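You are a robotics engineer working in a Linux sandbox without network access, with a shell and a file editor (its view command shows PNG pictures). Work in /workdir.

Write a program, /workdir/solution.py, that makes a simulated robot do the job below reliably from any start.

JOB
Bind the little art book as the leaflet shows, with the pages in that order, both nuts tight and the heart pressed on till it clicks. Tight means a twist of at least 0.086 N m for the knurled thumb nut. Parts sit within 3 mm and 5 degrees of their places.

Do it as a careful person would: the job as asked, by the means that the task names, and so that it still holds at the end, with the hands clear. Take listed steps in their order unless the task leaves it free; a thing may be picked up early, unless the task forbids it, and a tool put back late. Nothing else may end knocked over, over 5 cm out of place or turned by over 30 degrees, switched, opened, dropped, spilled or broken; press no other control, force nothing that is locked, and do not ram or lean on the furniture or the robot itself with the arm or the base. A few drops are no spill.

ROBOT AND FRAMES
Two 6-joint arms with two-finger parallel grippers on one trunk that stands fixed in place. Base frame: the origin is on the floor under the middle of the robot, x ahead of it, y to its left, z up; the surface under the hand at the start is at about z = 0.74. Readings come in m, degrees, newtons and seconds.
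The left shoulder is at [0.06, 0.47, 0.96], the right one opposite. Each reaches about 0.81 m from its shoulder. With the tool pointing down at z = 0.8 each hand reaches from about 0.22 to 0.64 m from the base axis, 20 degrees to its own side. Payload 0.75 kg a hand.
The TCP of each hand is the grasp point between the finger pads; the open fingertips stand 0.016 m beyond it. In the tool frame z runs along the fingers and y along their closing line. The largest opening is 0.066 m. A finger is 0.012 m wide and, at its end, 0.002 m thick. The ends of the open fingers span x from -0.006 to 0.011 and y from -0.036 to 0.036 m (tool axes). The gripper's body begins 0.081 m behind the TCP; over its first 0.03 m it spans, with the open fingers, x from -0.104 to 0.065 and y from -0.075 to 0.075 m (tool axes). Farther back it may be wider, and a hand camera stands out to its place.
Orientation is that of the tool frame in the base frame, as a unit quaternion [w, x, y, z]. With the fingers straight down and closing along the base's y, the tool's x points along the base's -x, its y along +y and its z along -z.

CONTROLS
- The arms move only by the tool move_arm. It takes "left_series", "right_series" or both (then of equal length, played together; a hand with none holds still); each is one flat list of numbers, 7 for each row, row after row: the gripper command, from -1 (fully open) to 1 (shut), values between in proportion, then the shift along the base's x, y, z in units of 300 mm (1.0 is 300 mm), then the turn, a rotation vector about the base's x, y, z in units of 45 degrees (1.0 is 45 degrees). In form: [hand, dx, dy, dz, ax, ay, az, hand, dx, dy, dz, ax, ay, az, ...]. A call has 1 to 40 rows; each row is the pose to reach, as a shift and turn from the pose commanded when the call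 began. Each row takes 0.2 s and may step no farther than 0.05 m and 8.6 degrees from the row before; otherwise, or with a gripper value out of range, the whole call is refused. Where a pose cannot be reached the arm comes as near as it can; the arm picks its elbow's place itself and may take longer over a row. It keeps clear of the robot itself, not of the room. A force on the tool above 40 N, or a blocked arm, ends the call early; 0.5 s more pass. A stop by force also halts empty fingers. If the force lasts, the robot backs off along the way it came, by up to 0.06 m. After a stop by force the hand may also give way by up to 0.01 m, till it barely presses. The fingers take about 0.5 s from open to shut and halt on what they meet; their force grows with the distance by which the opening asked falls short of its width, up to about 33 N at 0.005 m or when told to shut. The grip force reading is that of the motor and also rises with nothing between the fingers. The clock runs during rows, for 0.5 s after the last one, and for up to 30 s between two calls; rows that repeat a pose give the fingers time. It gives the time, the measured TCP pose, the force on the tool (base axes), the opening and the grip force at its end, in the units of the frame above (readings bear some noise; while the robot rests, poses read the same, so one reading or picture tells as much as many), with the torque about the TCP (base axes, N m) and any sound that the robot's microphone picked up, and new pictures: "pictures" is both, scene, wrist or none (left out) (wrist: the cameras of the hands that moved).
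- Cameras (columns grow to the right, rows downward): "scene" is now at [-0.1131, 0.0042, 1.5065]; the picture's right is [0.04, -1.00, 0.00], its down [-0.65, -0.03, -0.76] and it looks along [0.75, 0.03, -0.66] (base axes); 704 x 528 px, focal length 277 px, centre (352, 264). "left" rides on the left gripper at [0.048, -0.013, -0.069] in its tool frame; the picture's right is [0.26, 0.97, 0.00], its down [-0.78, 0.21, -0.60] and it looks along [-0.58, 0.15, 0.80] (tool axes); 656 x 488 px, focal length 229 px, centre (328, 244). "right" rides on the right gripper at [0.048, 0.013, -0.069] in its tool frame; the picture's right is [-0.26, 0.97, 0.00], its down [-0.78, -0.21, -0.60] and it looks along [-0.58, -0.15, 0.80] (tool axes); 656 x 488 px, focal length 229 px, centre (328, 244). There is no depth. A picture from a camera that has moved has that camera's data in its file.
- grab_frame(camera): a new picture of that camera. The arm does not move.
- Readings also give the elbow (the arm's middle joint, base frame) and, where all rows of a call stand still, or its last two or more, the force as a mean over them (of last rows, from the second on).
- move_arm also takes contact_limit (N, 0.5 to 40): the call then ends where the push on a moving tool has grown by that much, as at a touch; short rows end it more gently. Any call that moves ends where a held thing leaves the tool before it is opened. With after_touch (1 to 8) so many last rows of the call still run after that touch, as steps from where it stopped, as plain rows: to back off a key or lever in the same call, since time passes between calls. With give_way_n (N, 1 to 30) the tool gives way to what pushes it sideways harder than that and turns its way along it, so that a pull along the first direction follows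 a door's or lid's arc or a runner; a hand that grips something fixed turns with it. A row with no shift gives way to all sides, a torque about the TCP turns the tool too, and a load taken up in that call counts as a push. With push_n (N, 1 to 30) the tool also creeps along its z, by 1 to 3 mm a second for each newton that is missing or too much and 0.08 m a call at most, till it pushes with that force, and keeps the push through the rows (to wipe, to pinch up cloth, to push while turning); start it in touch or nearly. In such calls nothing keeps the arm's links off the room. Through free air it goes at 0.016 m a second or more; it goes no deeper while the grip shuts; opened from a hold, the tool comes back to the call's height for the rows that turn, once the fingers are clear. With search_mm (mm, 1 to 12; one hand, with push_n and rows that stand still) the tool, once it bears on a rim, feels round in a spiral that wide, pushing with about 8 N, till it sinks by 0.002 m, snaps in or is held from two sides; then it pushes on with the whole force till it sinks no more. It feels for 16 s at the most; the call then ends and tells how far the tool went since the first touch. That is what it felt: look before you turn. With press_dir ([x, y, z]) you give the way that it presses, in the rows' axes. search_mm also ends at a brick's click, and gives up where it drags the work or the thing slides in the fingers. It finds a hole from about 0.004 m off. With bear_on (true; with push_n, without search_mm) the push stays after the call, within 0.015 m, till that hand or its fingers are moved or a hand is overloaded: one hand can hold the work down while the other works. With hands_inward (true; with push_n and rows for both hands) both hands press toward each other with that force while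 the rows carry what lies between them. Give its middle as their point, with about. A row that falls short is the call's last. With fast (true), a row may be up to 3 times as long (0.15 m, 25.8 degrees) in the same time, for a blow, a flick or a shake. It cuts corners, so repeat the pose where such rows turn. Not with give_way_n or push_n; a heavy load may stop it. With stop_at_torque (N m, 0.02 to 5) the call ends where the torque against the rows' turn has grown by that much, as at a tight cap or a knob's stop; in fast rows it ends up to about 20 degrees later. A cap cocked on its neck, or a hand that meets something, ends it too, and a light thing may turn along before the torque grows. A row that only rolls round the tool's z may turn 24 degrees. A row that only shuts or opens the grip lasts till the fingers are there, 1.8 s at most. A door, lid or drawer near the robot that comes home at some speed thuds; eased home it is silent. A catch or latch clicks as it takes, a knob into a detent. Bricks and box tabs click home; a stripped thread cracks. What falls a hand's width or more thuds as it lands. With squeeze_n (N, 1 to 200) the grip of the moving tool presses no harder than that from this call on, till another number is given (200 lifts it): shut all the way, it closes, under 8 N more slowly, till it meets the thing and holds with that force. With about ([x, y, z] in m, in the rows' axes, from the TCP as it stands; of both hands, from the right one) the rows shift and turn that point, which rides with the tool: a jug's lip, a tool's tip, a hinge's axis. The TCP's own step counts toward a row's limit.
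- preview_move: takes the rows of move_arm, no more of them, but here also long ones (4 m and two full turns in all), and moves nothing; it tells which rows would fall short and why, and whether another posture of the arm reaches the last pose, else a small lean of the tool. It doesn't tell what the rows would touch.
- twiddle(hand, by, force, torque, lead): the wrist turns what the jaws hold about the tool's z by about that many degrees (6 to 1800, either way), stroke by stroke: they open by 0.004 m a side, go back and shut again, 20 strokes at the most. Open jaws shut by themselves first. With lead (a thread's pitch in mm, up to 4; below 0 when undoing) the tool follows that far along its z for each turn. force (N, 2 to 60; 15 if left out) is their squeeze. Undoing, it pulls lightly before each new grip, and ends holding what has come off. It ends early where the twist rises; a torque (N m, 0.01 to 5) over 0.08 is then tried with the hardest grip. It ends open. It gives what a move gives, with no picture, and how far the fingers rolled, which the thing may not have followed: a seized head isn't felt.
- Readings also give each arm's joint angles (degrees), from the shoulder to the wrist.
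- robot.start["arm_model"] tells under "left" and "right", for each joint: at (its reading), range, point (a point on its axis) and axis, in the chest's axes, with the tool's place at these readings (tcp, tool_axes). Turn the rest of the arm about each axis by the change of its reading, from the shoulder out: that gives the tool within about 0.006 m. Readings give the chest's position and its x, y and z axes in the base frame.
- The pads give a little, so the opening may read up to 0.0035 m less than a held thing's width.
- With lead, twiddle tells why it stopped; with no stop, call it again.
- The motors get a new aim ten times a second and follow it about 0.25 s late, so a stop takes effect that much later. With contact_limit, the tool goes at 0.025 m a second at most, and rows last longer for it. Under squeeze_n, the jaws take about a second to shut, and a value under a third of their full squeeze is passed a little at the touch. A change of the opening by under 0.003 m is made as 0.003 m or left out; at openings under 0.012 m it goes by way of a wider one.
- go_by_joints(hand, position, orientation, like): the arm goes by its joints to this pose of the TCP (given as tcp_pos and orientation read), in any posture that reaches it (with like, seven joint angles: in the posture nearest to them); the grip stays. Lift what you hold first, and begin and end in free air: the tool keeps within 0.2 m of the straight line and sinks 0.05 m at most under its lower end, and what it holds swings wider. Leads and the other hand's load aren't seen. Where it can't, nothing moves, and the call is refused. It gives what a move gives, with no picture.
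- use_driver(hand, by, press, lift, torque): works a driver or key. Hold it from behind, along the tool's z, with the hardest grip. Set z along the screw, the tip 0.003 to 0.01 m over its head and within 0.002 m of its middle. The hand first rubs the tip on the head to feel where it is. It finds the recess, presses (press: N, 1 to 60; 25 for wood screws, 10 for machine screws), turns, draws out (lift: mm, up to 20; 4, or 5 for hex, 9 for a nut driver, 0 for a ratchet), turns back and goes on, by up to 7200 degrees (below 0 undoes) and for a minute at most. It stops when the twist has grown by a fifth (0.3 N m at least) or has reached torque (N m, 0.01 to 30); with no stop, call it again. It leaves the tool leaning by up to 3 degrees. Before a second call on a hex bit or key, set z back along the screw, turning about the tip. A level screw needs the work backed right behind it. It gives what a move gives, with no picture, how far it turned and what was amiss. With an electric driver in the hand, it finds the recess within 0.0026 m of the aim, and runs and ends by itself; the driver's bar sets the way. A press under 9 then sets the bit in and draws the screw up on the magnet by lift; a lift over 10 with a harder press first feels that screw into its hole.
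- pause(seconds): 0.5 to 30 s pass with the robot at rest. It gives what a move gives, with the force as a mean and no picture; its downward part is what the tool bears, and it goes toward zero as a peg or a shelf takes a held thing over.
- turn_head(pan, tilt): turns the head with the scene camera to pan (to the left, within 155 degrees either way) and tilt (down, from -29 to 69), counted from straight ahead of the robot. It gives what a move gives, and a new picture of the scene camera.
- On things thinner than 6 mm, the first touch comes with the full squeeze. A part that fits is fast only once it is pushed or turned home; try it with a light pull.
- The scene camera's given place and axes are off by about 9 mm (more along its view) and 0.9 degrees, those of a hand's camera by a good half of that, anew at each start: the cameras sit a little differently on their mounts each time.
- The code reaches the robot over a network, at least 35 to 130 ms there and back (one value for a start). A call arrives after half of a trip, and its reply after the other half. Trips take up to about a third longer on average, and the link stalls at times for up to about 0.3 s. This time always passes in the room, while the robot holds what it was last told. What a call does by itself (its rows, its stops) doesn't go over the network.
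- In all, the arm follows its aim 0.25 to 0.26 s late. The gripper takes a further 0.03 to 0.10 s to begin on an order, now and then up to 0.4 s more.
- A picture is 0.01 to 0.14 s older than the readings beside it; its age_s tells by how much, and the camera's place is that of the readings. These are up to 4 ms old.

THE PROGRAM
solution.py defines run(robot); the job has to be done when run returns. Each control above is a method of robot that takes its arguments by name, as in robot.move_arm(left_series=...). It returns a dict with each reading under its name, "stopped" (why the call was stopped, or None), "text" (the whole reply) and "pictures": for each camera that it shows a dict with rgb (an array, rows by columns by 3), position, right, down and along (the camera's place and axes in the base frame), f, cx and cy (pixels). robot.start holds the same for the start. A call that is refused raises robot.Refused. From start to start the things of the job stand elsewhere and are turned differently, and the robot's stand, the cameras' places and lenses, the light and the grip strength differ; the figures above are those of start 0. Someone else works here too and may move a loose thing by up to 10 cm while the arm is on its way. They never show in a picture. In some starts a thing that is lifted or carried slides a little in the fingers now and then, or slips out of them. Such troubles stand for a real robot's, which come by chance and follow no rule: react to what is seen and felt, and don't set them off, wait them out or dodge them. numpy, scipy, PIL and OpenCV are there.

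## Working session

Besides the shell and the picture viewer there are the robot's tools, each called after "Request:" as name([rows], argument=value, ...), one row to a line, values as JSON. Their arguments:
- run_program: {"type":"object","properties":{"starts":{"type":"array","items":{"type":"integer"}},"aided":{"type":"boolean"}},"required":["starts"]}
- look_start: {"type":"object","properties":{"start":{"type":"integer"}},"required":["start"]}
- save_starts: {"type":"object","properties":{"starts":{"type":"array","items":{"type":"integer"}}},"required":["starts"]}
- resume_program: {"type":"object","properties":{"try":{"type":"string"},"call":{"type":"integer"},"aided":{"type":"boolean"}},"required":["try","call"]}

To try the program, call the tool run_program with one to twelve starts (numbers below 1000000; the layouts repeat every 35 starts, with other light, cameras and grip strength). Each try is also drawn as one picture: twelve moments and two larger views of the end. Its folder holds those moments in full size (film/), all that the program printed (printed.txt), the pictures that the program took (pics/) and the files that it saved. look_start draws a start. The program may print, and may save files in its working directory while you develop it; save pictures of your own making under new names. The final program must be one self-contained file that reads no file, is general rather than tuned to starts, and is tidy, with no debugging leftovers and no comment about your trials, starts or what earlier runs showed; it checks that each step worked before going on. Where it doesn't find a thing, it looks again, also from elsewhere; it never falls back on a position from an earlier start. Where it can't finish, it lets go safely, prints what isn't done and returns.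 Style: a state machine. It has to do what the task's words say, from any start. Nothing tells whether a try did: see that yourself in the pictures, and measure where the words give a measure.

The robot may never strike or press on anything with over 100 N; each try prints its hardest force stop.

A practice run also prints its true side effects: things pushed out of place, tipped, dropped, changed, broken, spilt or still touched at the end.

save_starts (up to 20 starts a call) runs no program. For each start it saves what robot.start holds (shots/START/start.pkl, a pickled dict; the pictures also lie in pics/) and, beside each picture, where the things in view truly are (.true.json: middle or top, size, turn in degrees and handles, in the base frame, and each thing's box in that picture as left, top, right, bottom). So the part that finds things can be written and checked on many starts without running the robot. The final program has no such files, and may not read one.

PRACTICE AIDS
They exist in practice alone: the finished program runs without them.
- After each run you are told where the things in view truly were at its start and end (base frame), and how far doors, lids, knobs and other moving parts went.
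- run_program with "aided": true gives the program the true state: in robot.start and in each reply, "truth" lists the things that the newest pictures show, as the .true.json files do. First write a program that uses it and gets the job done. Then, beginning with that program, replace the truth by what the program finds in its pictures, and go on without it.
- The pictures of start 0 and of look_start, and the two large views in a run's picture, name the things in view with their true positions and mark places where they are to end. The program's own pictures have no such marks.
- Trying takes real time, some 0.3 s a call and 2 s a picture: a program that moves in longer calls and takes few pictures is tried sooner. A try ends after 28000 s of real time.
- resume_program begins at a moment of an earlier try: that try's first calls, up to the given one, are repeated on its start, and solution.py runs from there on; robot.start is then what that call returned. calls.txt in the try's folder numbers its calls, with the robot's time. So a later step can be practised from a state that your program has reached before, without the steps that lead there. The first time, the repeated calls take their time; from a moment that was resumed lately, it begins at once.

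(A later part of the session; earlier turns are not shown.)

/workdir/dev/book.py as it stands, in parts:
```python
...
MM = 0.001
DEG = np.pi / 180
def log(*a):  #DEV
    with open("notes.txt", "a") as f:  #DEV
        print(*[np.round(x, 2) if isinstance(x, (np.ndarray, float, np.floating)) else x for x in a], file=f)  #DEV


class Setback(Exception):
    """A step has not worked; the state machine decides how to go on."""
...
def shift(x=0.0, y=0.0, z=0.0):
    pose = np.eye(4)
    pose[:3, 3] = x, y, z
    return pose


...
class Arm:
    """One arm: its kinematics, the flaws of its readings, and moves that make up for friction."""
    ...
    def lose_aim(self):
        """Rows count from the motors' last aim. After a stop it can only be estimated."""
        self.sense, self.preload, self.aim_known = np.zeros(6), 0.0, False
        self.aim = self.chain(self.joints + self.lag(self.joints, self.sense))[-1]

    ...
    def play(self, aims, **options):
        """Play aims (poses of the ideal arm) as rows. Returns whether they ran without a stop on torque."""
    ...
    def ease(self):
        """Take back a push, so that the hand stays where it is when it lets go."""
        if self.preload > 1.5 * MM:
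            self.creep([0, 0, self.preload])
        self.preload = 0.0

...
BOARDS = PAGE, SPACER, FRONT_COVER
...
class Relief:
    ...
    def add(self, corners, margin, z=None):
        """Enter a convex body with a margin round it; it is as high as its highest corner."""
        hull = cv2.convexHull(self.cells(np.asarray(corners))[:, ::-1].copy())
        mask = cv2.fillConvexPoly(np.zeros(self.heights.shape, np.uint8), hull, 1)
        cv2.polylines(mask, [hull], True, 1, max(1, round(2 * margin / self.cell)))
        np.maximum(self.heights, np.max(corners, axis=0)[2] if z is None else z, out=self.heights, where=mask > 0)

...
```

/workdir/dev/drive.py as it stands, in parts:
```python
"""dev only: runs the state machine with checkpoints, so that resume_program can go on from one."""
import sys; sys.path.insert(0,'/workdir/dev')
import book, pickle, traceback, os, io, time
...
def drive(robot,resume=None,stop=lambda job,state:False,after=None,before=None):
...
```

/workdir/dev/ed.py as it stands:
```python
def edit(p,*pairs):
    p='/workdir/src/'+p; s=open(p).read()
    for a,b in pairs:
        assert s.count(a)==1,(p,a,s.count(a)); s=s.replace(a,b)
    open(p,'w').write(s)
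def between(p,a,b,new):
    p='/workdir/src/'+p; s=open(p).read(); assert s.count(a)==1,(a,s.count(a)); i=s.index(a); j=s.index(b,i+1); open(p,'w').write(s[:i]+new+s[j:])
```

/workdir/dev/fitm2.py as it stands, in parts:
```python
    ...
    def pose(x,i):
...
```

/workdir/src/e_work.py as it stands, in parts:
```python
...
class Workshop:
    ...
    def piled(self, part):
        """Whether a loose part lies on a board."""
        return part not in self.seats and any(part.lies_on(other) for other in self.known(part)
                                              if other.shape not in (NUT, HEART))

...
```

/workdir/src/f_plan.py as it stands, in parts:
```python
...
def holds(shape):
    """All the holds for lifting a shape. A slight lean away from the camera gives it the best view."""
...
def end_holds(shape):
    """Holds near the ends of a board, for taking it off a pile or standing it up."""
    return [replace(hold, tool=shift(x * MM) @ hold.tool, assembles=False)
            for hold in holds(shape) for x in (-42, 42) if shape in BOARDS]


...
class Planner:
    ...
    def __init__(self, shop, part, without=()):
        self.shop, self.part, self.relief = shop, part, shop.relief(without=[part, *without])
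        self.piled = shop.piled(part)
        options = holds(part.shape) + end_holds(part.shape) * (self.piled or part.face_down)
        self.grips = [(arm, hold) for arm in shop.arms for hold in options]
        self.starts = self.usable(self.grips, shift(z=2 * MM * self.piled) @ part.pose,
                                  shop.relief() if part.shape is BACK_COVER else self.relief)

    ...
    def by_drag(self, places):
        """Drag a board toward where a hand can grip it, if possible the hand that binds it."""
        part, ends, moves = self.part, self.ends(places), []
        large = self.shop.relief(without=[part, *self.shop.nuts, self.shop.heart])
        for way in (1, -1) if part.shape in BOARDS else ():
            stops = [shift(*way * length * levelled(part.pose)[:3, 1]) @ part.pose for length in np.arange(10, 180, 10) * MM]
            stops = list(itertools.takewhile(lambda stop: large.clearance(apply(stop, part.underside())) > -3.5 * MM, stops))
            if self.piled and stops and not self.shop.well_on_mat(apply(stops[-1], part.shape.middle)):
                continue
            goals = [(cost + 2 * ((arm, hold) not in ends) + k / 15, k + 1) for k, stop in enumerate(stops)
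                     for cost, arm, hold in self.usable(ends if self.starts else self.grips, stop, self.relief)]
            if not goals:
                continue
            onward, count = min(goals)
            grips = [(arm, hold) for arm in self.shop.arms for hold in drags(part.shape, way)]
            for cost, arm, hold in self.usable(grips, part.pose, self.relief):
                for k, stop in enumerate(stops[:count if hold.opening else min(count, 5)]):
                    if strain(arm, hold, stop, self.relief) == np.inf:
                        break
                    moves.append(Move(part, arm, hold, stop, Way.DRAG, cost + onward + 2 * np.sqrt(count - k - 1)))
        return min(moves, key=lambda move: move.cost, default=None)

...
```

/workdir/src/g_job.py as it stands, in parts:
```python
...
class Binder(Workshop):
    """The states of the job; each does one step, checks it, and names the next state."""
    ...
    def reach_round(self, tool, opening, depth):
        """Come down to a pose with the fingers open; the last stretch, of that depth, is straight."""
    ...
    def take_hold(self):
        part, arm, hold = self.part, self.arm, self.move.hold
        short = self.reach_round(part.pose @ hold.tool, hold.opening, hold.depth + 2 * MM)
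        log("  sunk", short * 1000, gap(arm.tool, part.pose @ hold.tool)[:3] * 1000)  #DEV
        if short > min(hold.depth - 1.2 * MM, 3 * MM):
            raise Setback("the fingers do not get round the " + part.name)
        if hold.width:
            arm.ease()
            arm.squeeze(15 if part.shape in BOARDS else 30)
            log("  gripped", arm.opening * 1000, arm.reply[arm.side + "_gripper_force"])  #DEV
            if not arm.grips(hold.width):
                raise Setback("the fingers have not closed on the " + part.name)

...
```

```bash
cd /workdir; python3 - <<'E'
import sys; sys.path.insert(0,'/workdir/dev')
from ed import *
edit('e_work.py',('''    # Room
''','''    def astray(self, part):
        """Whether a part lies as after a fall, with little room for the fingertips under its edges."""
        return self.piled(part) or part.shape in BOARDS and part.pose[2, 2] < np.cos(5 * DEG)

    # Room
'''))
edit('f_plan.py',('''        self.piled = shop.piled(part)
        options = holds(part.shape) + end_holds(part.shape) * (self.piled or part.face_down)
''','''        astray = shop.astray(part)
        options = holds(part.shape) + end_holds(part.shape) * (astray or part.face_down)
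'''),('2 * MM * self.piled','2 * MM * astray'),('if self.piled and stops','if self.shop.piled(part) and stops'),
('replace(hold, tool=shift(x * MM) @ hold.tool, assembles=False)','replace(hold, tool=shift(x * MM) @ hold.tool, cost=hold.cost + 0.5, assembles=False)'))
edit('g_job.py',('''        part, arm, hold = self.part, self.arm, self.move.hold
        short = self.reach_round(''','''        """Close the fingers on a part. On one that lies astray they keep bearing on what is under it."""
        part, arm, hold, astray = self.part, self.arm, self.move.hold, self.astray(self.part)
        short = self.reach_round('''),
('''        if short > min(hold.depth - 1.2 * MM, 3 * MM):''','''        if short > (hold.depth if astray else min(hold.depth - 1.2 * MM, 3 * MM)):'''),
('''        if hold.width:
            arm.ease()
''','''        if hold.width:
            if not astray:
                arm.ease()
'''))
E
python3 dev/build.py; cat dev/harness.py | head -50; cat > dev/dropper.py <<'E'
"""dev only: lets boards fall on their way to the book, to test the recovery."""
from drive import *
import random
def dropping(job,state,chance=0.5):
    rng=random.Random(int(job.robot.start['left_tcp_pos'][0]*1e4)+int(job.robot.start['right_tcp_pos'][1]*1e4)); R=job.robot; done=set()
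    thread=Binder.do_thread; play=Arm.play; plan={'n':None}
    def do_thread(self):
        plan['n']=rng.choice([0,0,0,1]) if self.part not in done and self.part is not self.front and rng.random()<chance else None
        done.add(self.part)
        try: return thread(self)
        finally: plan['n']=None
    def myplay(self,aims,**o):
        if plan['n'] is not None and len(aims)>=4:
            plan['n']-=1
            if plan['n']<0:
                plan['n']=None; k=rng.randrange(max(1,len(aims)//3),len(aims)); log('DROP',job.part.name,k,len(aims),len(job.seats))
                play(self,aims[:k]); self.grip=-1.0; play(self,[aims[k]]*2); self.grip=1.0; play(self,[aims[k]]*2); self.lose_aim()
                raise Setback('injected drop')
        return play(self,aims,**o)
    Binder.do_thread=do_thread; Arm.play=myplay
E
cat > solution.py <<'E'
import sys; sys.path.insert(0,'/workdir/dev')
from dropper import *
def run(robot): drive(robot,before=dropping,stop=lambda job,state: len(job.seats)>14)
E
python3 -c "import sys; sys.path.insert(0,'/workdir/dev'); import dropper"; cp -r src old/src_057
```

```text
"""dev only: records what the robot replies, and plays it back offline."""
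import pickle, numpy as np, cv2, os, sys, time, traceback
def strip(r):
    r=dict(r)
    if r.get('pictures'): r['pictures']={k:{a:b for a,b in p.items() if a!='rgb'} for k,p in r['pictures'].items()}
    return r
class Recorder:
    def __init__(s,robot):
        s._r=robot; s.start=robot.start; s.Refused=robot.Refused; s.log=[('start',{},strip(robot.start))]
    def __getattr__(s,name):
        f=getattr(s._r,name)
        def call(**kw):
            try: r=f(**kw)
            except s.Refused as e:
                s.log.append((name,kw,{'refused':str(e)})); raise
            s.log.append((name,kw,strip(r))); return r
        return call
    def save(s): pickle.dump(s.log,open('rec.pkl','wb'))
class End(BaseException): pass
class Player:
    class Refused(Exception): pass
    def __init__(s,d,upto=None,then=None):
        s.d=d; s.log=pickle.load(open(d+'/rec.pkl','rb')); s.i=0; s.index(); s.start=s.get(0); s.upto=upto or len(s.log)-1; s.then=then
        if then: s.Refused=then.Refused
    def index(s):
        import glob
        s.files={}
        for cam in('left','right','scene'):
            fs=sorted(glob.glob(f'{s.d}/pics/*_{cam}.png'),key=lambda f:int(os.path.basename(f).split('_')[0]))
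            ids=[i for i,(n,kw,r) in enumerate(s.log) if cam in (r.get('pictures') or {})]
            if len(fs)!=len(ids): print('picture count differs',cam,len(fs),len(ids))
            s.files.update({(i,cam):f for i,f in zip(ids,fs)})
    def get(s,i):
        r=dict(s.log[i][2])
        if r.get('pictures'): r['pictures']={k:dict(p,rgb=cv2.imread(s.files[i,k])[...,::-1].copy()) for k,p in r['pictures'].items()}
        return r
    def __getattr__(s,name):
        def call(**kw):
            s.i+=1
            if s.i>s.upto:
                if s.then: return getattr(s.then,name)(**kw)
                raise End()
            if s.log[s.i][0]!=name: print('replay differs at',s.i,name,s.log[s.i][0]); raise End()
            if 'refused' in s.log[s.i][2]: raise s.Refused(s.log[s.i][2]['refused'])
            return s.get(s.i)
        return call
```

Request:
run_program(starts=[141,143,144,146,147,149,150,152,155,157], aided=true)

```text
start 141: the program ran to its end; ended at 635 s after 371 calls; force stops 4, the hardest at 56 N; side effects: none; picture: runs/057_start141/film.png
truly, at the start (base frame, m): back cover middle [0.516, 0.11, 0.777], turned -170.0 degrees; painted page middle [0.404, 0.288, 0.756], turned -87.0 degrees; spacer strip middle [0.278, -0.21, 0.755], turned -89.0 degrees; painted page middle [0.3, 0.431, 0.756], turned -91.0 degrees; spacer strip middle [0.324, -0.209, 0.755], turned -89.0 degrees; painted page middle [0.412, -0.062, 0.756], turned -87.0 degrees; spacer strip middle [0.37, -0.208, 0.755], turned -89.0 degrees; painted page middle [0.5, 0.436, 0.756], turned -91.0 degrees; spacer strip middle [0.416, -0.206, 0.755], turned -89.0 degrees; painted page middle [0.312, -0.064, 0.756], turned -87.0 degrees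; spacer strip middle [0.462, -0.205, 0.755], turned -89.0 degrees; painted page middle [0.304, 0.286, 0.756], turned -91.0 degrees; spacer strip middle [0.508, -0.204, 0.755], turned -89.0 degrees; painted page middle [0.4, 0.433, 0.756], turned -87.0 degrees; spacer strip middle [0.554, -0.203, 0.755], turned -89.0 degrees; front cover middle [0.512, -0.059, 0.757], turned -89.0 degrees
truly, at the end (base frame, m): back cover middle [0.292, 0.072, 0.777], turned -89.0 degrees; painted page middle [0.292, 0.072, 0.755], turned -89.0 degrees; spacer strip middle [0.278, -0.21, 0.755], turned -89.0 degrees; painted page middle [0.262, 0.078, 0.759], turned -87.0 degrees; spacer strip middle [0.324, -0.209, 0.755], turned -89.0 degrees; painted page middle [0.412, -0.062, 0.756], turned -87.0 degrees; spacer strip middle [0.37, -0.208, 0.755], turned -89.0 degrees; painted page middle [0.5, 0.436, 0.756], turned -91.0 degrees; spacer strip middle [0.416, -0.207, 0.755], turned -89.0 degrees; painted page middle [0.312, -0.064, 0.756], turned -87.0 degrees; spacer strip middle [0.462, -0.205, 0.755], turned -89.0 degrees; painted page middle [0.304, 0.286, 0.756], turned -91.0 degrees; spacer strip middle [0.508, -0.204, 0.755], turned -89.0 degrees; painted page middle [0.4, 0.433, 0.756], turned -87.0 degrees; spacer strip middle [0.311, 0.072, 0.756], turned -88.0 degrees; front cover middle [0.512, -0.059, 0.757], turned -89.0 degrees
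No hand can take the purple page where it lies. Not done: purple page, pink page, orange page, yellow page, green page, red page, spacer, spacer, spacer, spacer, spacer, spacer, front cover, nut, nut, heart.

start 143: the program ran to its end; ended at 524 s after 342 calls; force stops 0; side effects: none; picture: runs/057_start143/film.png
truly, at the start (base frame, m): back cover middle [0.418, 0.041, 0.777], turned -106.0 degrees; painted page middle [0.434, 0.214, 0.756], turned -87.0 degrees; spacer strip middle [0.305, -0.283, 0.755], turned -89.0 degrees; painted page middle [0.331, 0.357, 0.756], turned -91.0 degrees; spacer strip middle [0.351, -0.282, 0.755], turned -89.0 degrees; painted page middle [0.44, -0.136, 0.756], turned -87.0 degrees; spacer strip middle [0.396, -0.282, 0.755], turned -89.0 degrees; painted page middle [0.531, 0.361, 0.756], turned -91.0 degrees; spacer strip middle [0.442, -0.281, 0.755], turned -89.0 degrees; painted page middle [0.34, -0.138, 0.756], turned -87.0 degrees; spacer strip middle [0.488, -0.28, 0.755], turned -89.0 degrees; painted page middle [0.334, 0.212, 0.756], turned -91.0 degrees; spacer strip middle [0.534, -0.279, 0.755], turned -89.0 degrees; painted page middle [0.431, 0.359, 0.756], turned -87.0 degrees; spacer strip middle [0.58, -0.278, 0.755], turned -89.0 degrees; front cover middle [0.54, -0.134, 0.757], turned -89.0 degrees
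truly, at the end (base frame, m): back cover middle [0.319, 0.043, 0.777], turned -89.0 degrees; painted page middle [0.318, 0.043, 0.755], turned -89.0 degrees; spacer strip middle [0.305, -0.283, 0.755], turned -89.0 degrees; painted page middle [0.282, 0.101, 0.755], turned -88.0 degrees; spacer strip middle [0.351, -0.282, 0.755], turned -89.0 degrees; painted page middle [0.44, -0.136, 0.756], turned -87.0 degrees; spacer strip middle [0.397, -0.282, 0.755], turned -89.0 degrees; painted page middle [0.531, 0.361, 0.756], turned -91.0 degrees; spacer strip middle [0.442, -0.281, 0.755], turned -89.0 degrees; painted page middle [0.34, -0.138, 0.756], turned -87.0 degrees; spacer strip middle [0.488, -0.28, 0.755], turned -89.0 degrees; painted page middle [0.334, 0.212, 0.756], turned -91.0 degrees; spacer strip middle [0.339, 0.042, 0.756], turned -90.0 degrees; painted page middle [0.431, 0.359, 0.756], turned -87.0 degrees; spacer strip middle [0.58, -0.278, 0.755], turned -89.0 degrees; front cover middle [0.54, -0.134, 0.757], turned -89.0 degrees
No hand can take the purple page where it lies. Not done: purple page, pink page, orange page, yellow page, green page, red page, spacer, spacer, spacer, spacer, spacer, spacer, front cover, nut, nut, heart.

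start 144: the program ran to its end; ended at 1697 s after 1260 calls; force stops 0; side effects: none; picture: runs/057_start144/film.png
truly, at the start (base frame, m): back cover middle [0.339, 0.349, 0.777], turned -169.0 degrees; painted page middle [0.426, 0.465, 0.756], turned -88.0 degrees; spacer strip middle [0.291, -0.031, 0.755], turned -90.0 degrees; painted page middle [0.325, 0.61, 0.756], turned -92.0 degrees; spacer strip middle [0.337, -0.03, 0.755], turned -90.0 degrees; painted page middle [0.428, 0.115, 0.756], turned -88.0 degrees; spacer strip middle [0.383, -0.03, 0.755], turned -90.0 degrees; painted page middle [0.525, 0.611, 0.756], turned -92.0 degrees; spacer strip middle [0.429, -0.03, 0.755], turned -90.0 degrees; painted page middle [0.328, 0.115, 0.756], turned -88.0 degrees; spacer strip middle [0.475, -0.029, 0.755], turned -90.0 degrees; painted page middle [0.326, 0.465, 0.756], turned -92.0 degrees; spacer strip middle [0.521, -0.029, 0.755], turned -90.0 degrees; painted page middle [0.425, 0.61, 0.756], turned -88.0 degrees; spacer strip middle [0.567, -0.029, 0.755], turned -90.0 degrees; front cover middle [0.528, 0.116, 0.757], turned -90.0 degrees
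truly, at the end (base frame, m): back cover middle [0.316, 0.344, 0.777], turned -74.0 degrees; painted page middle [0.316, 0.344, 0.755], turned -74.0 degrees; painted page middle [0.316, 0.344, 0.762], turned -74.0 degrees; painted page middle [0.316, 0.344, 0.768], turned -74.0 degrees; painted page middle [0.316, 0.344, 0.774], turned -74.0 degrees; painted page middle [0.316, 0.344, 0.781], turned -73.0 degrees; painted page middle [0.317, 0.344, 0.787], turned -74.0 degrees; spacer strip middle [0.336, 0.35, 0.788], turned -74.0 degrees; painted page middle [0.316, 0.344, 0.794], turned -74.0 degrees; spacer strip middle [0.335, 0.35, 0.795], turned -74.0 degrees; front cover middle [0.529, 0.116, 0.757], turned -90.0 degrees; knurled thumb nut middle [0.585, 0.266, 0.752], turned -101.0 degrees; knurled thumb nut middle [0.488, 0.407, 0.752], turned 159.0 degrees; resin heart middle [0.534, 0.389, 0.751], turned -179.0 degrees; binding board middle [0.427, 0.29, 0.746], turned -90.0 degrees; art book leaflet middle [0.772, 0.367, 0.873], turned -95.0 degrees

start 146: the program ran to its end; ended at 984 s after 581 calls; force stops 0; side effects: none; picture: runs/057_start146/film.png
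truly, at the start (base frame, m): back cover middle [0.457, 0.141, 0.777], turned -101.0 degrees; painted page middle [0.464, 0.282, 0.756], turned -86.0 degrees; spacer strip middle [0.342, -0.217, 0.755], turned -88.0 degrees; painted page middle [0.36, 0.424, 0.756], turned -90.0 degrees; spacer strip middle [0.388, -0.216, 0.755], turned -88.0 degrees; painted page middle [0.475, -0.068, 0.756], turned -86.0 degrees; spacer strip middle [0.434, -0.214, 0.755], turned -88.0 degrees; painted page middle [0.56, 0.43, 0.756], turned -90.0 degrees; spacer strip middle [0.48, -0.213, 0.755], turned -88.0 degrees; painted page middle [0.375, -0.071, 0.756], turned -86.0 degrees; spacer strip middle [0.526, -0.212, 0.755], turned -88.0 degrees; painted page middle [0.364, 0.279, 0.756], turned -90.0 degrees; spacer strip middle [0.572, -0.21, 0.755], turned -88.0 degrees; painted page middle [0.46, 0.427, 0.756], turned -86.0 degrees; spacer strip middle [0.618, -0.209, 0.755], turned -88.0 degrees; front cover middle [0.575, -0.065, 0.757], turned -88.0 degrees
truly, at the end (base frame, m): back cover middle [0.352, 0.061, 0.777], turned -89.0 degrees; painted page middle [0.352, 0.062, 0.755], turned -89.0 degrees; spacer strip middle [0.342, -0.217, 0.755], turned -88.0 degrees; painted page middle [0.352, 0.062, 0.762], turned -88.0 degrees; spacer strip middle [0.388, -0.216, 0.755], turned -88.0 degrees; painted page middle [0.475, -0.068, 0.756], turned -86.0 degrees; spacer strip middle [0.434, -0.214, 0.755], turned -88.0 degrees; painted page middle [0.56, 0.43, 0.756], turned -90.0 degrees; painted page middle [0.375, -0.071, 0.756], turned -85.0 degrees; spacer strip middle [0.373, 0.062, 0.763], turned -89.0 degrees; painted page middle [0.364, 0.279, 0.756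], turned -90.0 degrees; spacer strip middle [0.501, -0.111, 0.757], turned -88.0 degrees; painted page middle [0.46, 0.427, 0.756], turned -86.0 degrees; spacer strip middle [0.618, -0.209, 0.755], turned -88.0 degrees; front cover middle [0.575, -0.065, 0.757], turned -88.0 degrees; knurled thumb nut middle [0.562, 0.055, 0.752], turned -63.0 degrees
The pink page cannot be found. Not done: pink page, orange page, yellow page, green page, red page, spacer, spacer, spacer, spacer, spacer, front cover, nut, nut, heart.

start 147: the program ran to its end; ended at 1186 s after 786 calls; force stops 0; side effects: none; picture: runs/057_start147/film.png
truly, at the start (base frame, m): back cover middle [0.375, 0.269, 0.777], turned -82.0 degrees; painted page middle [0.388, 0.425, 0.756], turned -90.0 degrees; spacer strip middle [0.237, -0.066, 0.755], turned -92.0 degrees; painted page middle [0.292, 0.572, 0.756], turned -94.0 degrees; spacer strip middle [0.283, -0.068, 0.755], turned -92.0 degrees; painted page middle [0.379, 0.075, 0.756], turned -90.0 degrees; spacer strip middle [0.329, -0.069, 0.755], turned -92.0 degrees; painted page middle [0.492, 0.567, 0.756], turned -94.0 degrees; spacer strip middle [0.375, -0.07, 0.755], turned -92.0 degrees; painted page middle [0.279, 0.078, 0.756], turned -90.0 degrees; spacer strip middle [0.421, -0.071, 0.755], turned -92.0 degrees; painted page middle [0.288, 0.428, 0.756], turned -94.0 degrees; spacer strip middle [0.467, -0.072, 0.755], turned -92.0 degrees; painted page middle [0.392, 0.57, 0.756], turned -90.0 degrees; spacer strip middle [0.513, -0.074, 0.755], turned -92.0 degrees; front cover middle [0.479, 0.072, 0.757], turned -92.0 degrees
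truly, at the end (base frame, m): back cover middle [0.376, 0.271, 0.777], turned -80.0 degrees; painted page middle [0.376, 0.271, 0.755], turned -80.0 degrees; spacer strip middle [0.237, -0.066, 0.755], turned -92.0 degrees; painted page middle [0.312, 0.451, 0.76], turned -86.0 degrees; spacer strip middle [0.283, -0.067, 0.755], turned -92.0 degrees; painted page middle [0.379, 0.075, 0.756], turned -90.0 degrees; spacer strip middle [0.329, -0.069, 0.755], turned -92.0 degrees; painted page middle [0.492, 0.567, 0.756], turned -94.0 degrees; spacer strip middle [0.375, -0.07, 0.755], turned -92.0 degrees; painted page middle [0.279, 0.078, 0.756], turned -90.0 degrees; spacer strip middle [0.396, 0.274, 0.756], turned -80.0 degrees; painted page middle [0.289, 0.427, 0.756], turned -93.0 degrees; spacer strip middle [0.467, -0.072, 0.755], turned -92.0 degrees; painted page middle [0.392, 0.57, 0.756], turned -90.0 degrees; spacer strip middle [0.513, -0.074, 0.755], turned -92.0 degrees; front cover middle [0.479, 0.072, 0.757], turned -92.0 degrees
The work does not get on (can't multiply sequence by non-int of type 'numpy.bool'). Not done: purple page, pink page, orange page, yellow page, green page, red page, spacer, spacer, spacer, spacer, spacer, spacer, front cover, nut, nut, heart.

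start 149: the program ran to its end; ended at 804 s after 413 calls; force stops 0; side effects: none; picture: runs/057_start149/film.png
truly, at the start (base frame, m): back cover middle [0.443, 0.082, 0.777], turned -146.0 degrees; painted page middle [0.434, 0.213, 0.756], turned -90.0 degrees; spacer strip middle [0.278, -0.276, 0.755], turned -92.0 degrees; painted page middle [0.339, 0.362, 0.756], turned -94.0 degrees; spacer strip middle [0.324, -0.278, 0.755], turned -92.0 degrees; painted page middle [0.421, -0.136, 0.756], turned -90.0 degrees; spacer strip middle [0.37, -0.28, 0.755], turned -92.0 degrees; painted page middle [0.539, 0.355, 0.756], turned -94.0 degrees; spacer strip middle [0.415, -0.281, 0.755], turned -92.0 degrees; painted page middle [0.321, -0.133, 0.756], turned -90.0 degrees; spacer strip middle [0.461, -0.283, 0.755], turned -92.0 degrees; painted page middle [0.334, 0.217, 0.756], turned -94.0 degrees; spacer strip middle [0.507, -0.285, 0.755], turned -92.0 degrees; painted page middle [0.439, 0.358, 0.756], turned -90.0 degrees; spacer strip middle [0.553, -0.286, 0.755], turned -92.0 degrees; front cover middle [0.521, -0.14, 0.757], turned -92.0 degrees
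truly, at the end (base frame, m): back cover middle [0.31, 0.065, 0.777], turned -92.0 degrees; painted page middle [0.298, 0.063, 0.755], turned -92.0 degrees; spacer strip middle [0.278, -0.276, 0.755], turned -92.0 degrees; painted page middle [0.339, 0.362, 0.756], turned -94.0 degrees; spacer strip middle [0.324, -0.278, 0.755], turned -92.0 degrees; painted page middle [0.421, -0.136, 0.756], turned -90.0 degrees; spacer strip middle [0.37, -0.28, 0.755], turned -92.0 degrees; painted page middle [0.539, 0.355, 0.756], turned -94.0 degrees; spacer strip middle [0.415, -0.281, 0.755], turned -92.0 degrees; painted page middle [0.321, -0.133, 0.756], turned -90.0 degrees; spacer strip middle [0.461, -0.283, 0.755], turned -92.0 degrees; painted page middle [0.334, 0.217, 0.756], turned -94.0 degrees; spacer strip middle [0.507, -0.285, 0.755], turned -92.0 degrees; painted page middle [0.439, 0.358, 0.756], turned -90.0 degrees; spacer strip middle [0.553, -0.286, 0.755], turned -92.0 degrees; front cover middle [0.521, -0.14, 0.757], turned -92.0 degrees
The back cover cannot be found. Not done: blue page, purple page, pink page, orange page, yellow page, green page, red page, spacer, spacer, spacer, spacer, spacer, spacer, spacer, front cover, nut, nut, heart.

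start 150: the program ran to its end; ended at 786 s after 401 calls; force stops 0; side effects: none; picture: runs/057_start150/film.png
truly, at the start (base frame, m): back cover middle [0.574, 0.009, 0.777], turned -129.0 degrees; painted page middle [0.43, 0.207, 0.756], turned -89.0 degrees; spacer strip middle [0.281, -0.285, 0.755], turned -91.0 degrees; painted page middle [0.334, 0.354, 0.756], turned -93.0 degrees; spacer strip middle [0.327, -0.286, 0.755], turned -91.0 degrees; painted page middle [0.422, -0.143, 0.756], turned -89.0 degrees; spacer strip middle [0.373, -0.287, 0.755], turned -91.0 degrees; painted page middle [0.533, 0.349, 0.756], turned -93.0 degrees; spacer strip middle [0.419, -0.288, 0.755], turned -91.0 degrees; painted page middle [0.322, -0.141, 0.756], turned -89.0 degrees; spacer strip middle [0.465, -0.289, 0.755], turned -91.0 degrees; painted page middle [0.33, 0.209, 0.756], turned -93.0 degrees; spacer strip middle [0.51, -0.29, 0.755], turned -91.0 degrees; painted page middle [0.433, 0.352, 0.756], turned -89.0 degrees; spacer strip middle [0.556, -0.291, 0.755], turned -91.0 degrees; front cover middle [0.522, -0.145, 0.757], turned -91.0 degrees
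truly, at the end (base frame, m): back cover middle [0.311, 0.068, 0.777], turned -91.0 degrees; painted page middle [0.307, 0.062, 0.776], turned -91.0 degrees; spacer strip middle [0.281, -0.285, 0.755], turned -91.0 degrees; painted page middle [0.334, 0.354, 0.756], turned -93.0 degrees; spacer strip middle [0.327, -0.286, 0.755], turned -91.0 degrees; painted page middle [0.422, -0.143, 0.756], turned -89.0 degrees; spacer strip middle [0.373, -0.287, 0.755], turned -91.0 degrees; painted page middle [0.533, 0.349, 0.756], turned -93.0 degrees; spacer strip middle [0.419, -0.288, 0.755], turned -91.0 degrees; painted page middle [0.322, -0.141, 0.756], turned -89.0 degrees; spacer strip middle [0.465, -0.289, 0.755], turned -91.0 degrees; painted page middle [0.33, 0.209, 0.756], turned -93.0 degrees; spacer strip middle [0.51, -0.29, 0.755], turned -91.0 degrees; painted page middle [0.433, 0.352, 0.756], turned -89.0 degrees; spacer strip middle [0.556, -0.291, 0.755], turned -91.0 degrees; front cover middle [0.522, -0.145, 0.757], turned -91.0 degrees
The back cover cannot be found. Not done: blue page, purple page, pink page, orange page, yellow page, green page, red page, spacer, spacer, spacer, spacer, spacer, spacer, spacer, front cover, nut, nut, heart.

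start 152: the program ran to its end; ended at 1299 s after 826 calls; force stops 0; side effects: bind orange on the floor; picture: runs/057_start152/film.png
truly, at the start (base frame, m): back cover middle [0.517, 0.032, 0.777], turned 78.0 degrees; painted page middle [0.42, 0.164, 0.756], turned -86.0 degrees; spacer strip middle [0.298, -0.335, 0.755], turned -88.0 degrees; painted page middle [0.316, 0.305, 0.756], turned -90.0 degrees; spacer strip middle [0.344, -0.334, 0.755], turned -88.0 degrees; painted page middle [0.431, -0.186, 0.756], turned -86.0 degrees; spacer strip middle [0.39, -0.333, 0.755], turned -88.0 degrees; painted page middle [0.516, 0.312, 0.756], turned -90.0 degrees; spacer strip middle [0.436, -0.331, 0.755], turned -88.0 degrees; painted page middle [0.331, -0.189, 0.756], turned -86.0 degrees; spacer strip middle [0.482, -0.33, 0.755], turned -88.0 degrees; painted page middle [0.32, 0.161, 0.756], turned -90.0 degrees; spacer strip middle [0.528, -0.328, 0.755], turned -88.0 degrees; painted page middle [0.416, 0.309, 0.756], turned -86.0 degrees; spacer strip middle [0.574, -0.327, 0.755], turned -88.0 degrees; front cover middle [0.531, -0.183, 0.757], turned -88.0 degrees
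truly, at the end (base frame, m): back cover middle [0.31, -0.066, 0.777], turned -88.0 degrees; painted page middle [0.31, -0.066, 0.755], turned -88.0 degrees; spacer strip middle [0.331, -0.065, 0.769], turned -88.0 degrees; painted page middle [0.31, -0.065, 0.762], turned -89.0 degrees; spacer strip middle [0.344, -0.334, 0.755], turned -88.0 degrees; painted page middle [0.311, -0.066, 0.768], turned -88.0 degrees; spacer strip middle [0.39, -0.332, 0.755], turned -88.0 degrees; spacer strip middle [0.436, -0.331, 0.755], turned -88.0 degrees; painted page middle [0.329, -0.188, 0.756], turned -86.0 degrees; painted page middle [0.32, 0.161, 0.756], turned -90.0 degrees; painted page middle [0.416, 0.309, 0.756], turned -86.0 degrees; spacer strip middle [0.574, -0.327, 0.755], turned -88.0 degrees; front cover middle [0.531, -0.183, 0.757], turned -88.0 degrees; knurled thumb nut middle [0.284, 0.068, 0.752], turned 97.0 degrees; knurled thumb nut middle [0.331, 0.049, 0.752], turned -43.0 degrees; resin heart middle [0.527, -0.092, 0.751], turned 94.0 degrees
The orange page cannot be found. Not done: orange page, yellow page, green page, red page, spacer, spacer, spacer, spacer, front cover, nut, nut, heart.

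start 155: the program ran to its end; ended at 961 s after 577 calls; force stops 0; side effects: none; picture: runs/057_start155/film.png
truly, at the start (base frame, m): back cover middle [0.522, 0.206, 0.777], turned 175.0 degrees; painted page middle [0.394, 0.326, 0.756], turned -91.0 degrees; spacer strip middle [0.232, -0.161, 0.755], turned -93.0 degrees; painted page middle [0.302, 0.476, 0.756], turned -95.0 degrees; spacer strip middle [0.278, -0.163, 0.755], turned -93.0 degrees; painted page middle [0.377, -0.023, 0.756], turned -91.0 degrees; spacer strip middle [0.323, -0.166, 0.755], turned -93.0 degrees; painted page middle [0.502, 0.466, 0.756], turned -95.0 degrees; spacer strip middle [0.369, -0.168, 0.755], turned -93.0 degrees; painted page middle [0.277, -0.018, 0.756], turned -91.0 degrees; spacer strip middle [0.415, -0.17, 0.755], turned -93.0 degrees; painted page middle [0.295, 0.331, 0.756], turned -95.0 degrees; spacer strip middle [0.461, -0.173, 0.755], turned -93.0 degrees; painted page middle [0.402, 0.471, 0.756], turned -91.0 degrees; spacer strip middle [0.507, -0.175, 0.755], turned -93.0 degrees; front cover middle [0.477, -0.028, 0.757], turned -93.0 degrees
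truly, at the end (base frame, m): back cover middle [0.281, 0.105, 0.777], turned -93.0 degrees; painted page middle [0.373, 0.287, 0.755], turned -91.0 degrees; spacer strip middle [0.232, -0.161, 0.755], turned -93.0 degrees; painted page middle [0.302, 0.476, 0.756], turned -95.0 degrees; spacer strip middle [0.278, -0.163, 0.755], turned -93.0 degrees; painted page middle [0.377, -0.023, 0.756], turned -91.0 degrees; spacer strip middle [0.323, -0.166, 0.755], turned -93.0 degrees; painted page middle [0.502, 0.466, 0.756], turned -95.0 degrees; spacer strip middle [0.369, -0.168, 0.755], turned -93.0 degrees; painted page middle [0.277, -0.018, 0.756], turned -91.0 degrees; spacer strip middle [0.415, -0.17, 0.755], turned -93.0 degrees; painted page middle [0.295, 0.331, 0.756], turned -95.0 degrees; spacer strip middle [0.461, -0.173, 0.755], turned -93.0 degrees; painted page middle [0.402, 0.471, 0.756], turned -91.0 degrees; spacer strip middle [0.507, -0.175, 0.755], turned -93.0 degrees; front cover middle [0.477, -0.028, 0.757], turned -93.0 degrees
The work does not get on (can't multiply sequence by non-int of type 'numpy.bool'). Not done: blue page, purple page, pink page, orange page, yellow page, green page, red page, spacer, spacer, spacer, spacer, spacer, spacer, spacer, front cover, nut, nut, heart.

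start 157: the program ran to its end; ended at 1092 s after 750 calls; force stops 0; side effects: none; picture: runs/057_start157/film.png
truly, at the start (base frame, m): back cover middle [0.569, 0.348, 0.777], turned -172.0 degrees; painted page middle [0.446, 0.414, 0.756], turned -89.0 degrees; spacer strip middle [0.299, -0.079, 0.755], turned -91.0 degrees; painted page middle [0.348, 0.56, 0.756], turned -93.0 degrees; spacer strip middle [0.345, -0.08, 0.755], turned -91.0 degrees; painted page middle [0.439, 0.064, 0.756], turned -89.0 degrees; spacer strip middle [0.391, -0.08, 0.755], turned -91.0 degrees; painted page middle [0.548, 0.557, 0.756], turned -93.0 degrees; spacer strip middle [0.437, -0.081, 0.755], turned -91.0 degrees; painted page middle [0.339, 0.066, 0.756], turned -89.0 degrees; spacer strip middle [0.483, -0.082, 0.755], turned -91.0 degrees; painted page middle [0.346, 0.416, 0.756], turned -93.0 degrees; spacer strip middle [0.529, -0.083, 0.755], turned -91.0 degrees; painted page middle [0.448, 0.559, 0.756], turned -89.0 degrees; spacer strip middle [0.575, -0.084, 0.755], turned -91.0 degrees; front cover middle [0.539, 0.062, 0.757], turned -91.0 degrees
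truly, at the end (base frame, m): back cover middle [0.386, 0.282, 0.777], turned -89.0 degrees; painted page middle [0.385, 0.283, 0.755], turned -88.0 degrees; spacer strip middle [0.441, 0.326, 0.748], turned -91.0 degrees; painted page middle [0.508, 0.414, 0.756], turned -91.0 degrees; spacer strip middle [0.406, 0.283, 0.756], turned -89.0 degrees; painted page middle [0.439, 0.064, 0.756], turned -89.0 degrees; spacer strip middle [0.391, -0.08, 0.755], turned -91.0 degrees; painted page middle [0.548, 0.557, 0.756], turned -93.0 degrees; spacer strip middle [0.437, -0.081, 0.755], turned -91.0 degrees; painted page middle [0.339, 0.066, 0.756], turned -89.0 degrees; spacer strip middle [0.483, -0.082, 0.755], turned -91.0 degrees; painted page middle [0.346, 0.416, 0.756], turned -93.0 degrees; spacer strip middle [0.529, -0.083, 0.755], turned -91.0 degrees; painted page middle [0.448, 0.559, 0.756], turned -89.0 degrees; spacer strip middle [0.575, -0.084, 0.755], turned -91.0 degrees; front cover middle [0.539, 0.062, 0.757], turned -91.0 degrees
The work does not get on (can't multiply sequence by non-int of type 'numpy.bool'). Not done: purple page, pink page, orange page, yellow page, green page, red page, spacer, spacer, spacer, spacer, spacer, spacer, front cover, nut, nut, heart.
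```

```bash
cd /workdir; wc src/*.py
```

```text
   431   2554  20258 src/a_core.py
   153    938   7138 src/b_parts.py
   358   2302  18318 src/c_vision.py
    45    257   2132 src/d_room.py
   335   2359  18975 src/e_work.py
   325   2520  18546 src/f_plan.py
   738   4438  37456 src/g_job.py
  2385  15368 122823 total
```

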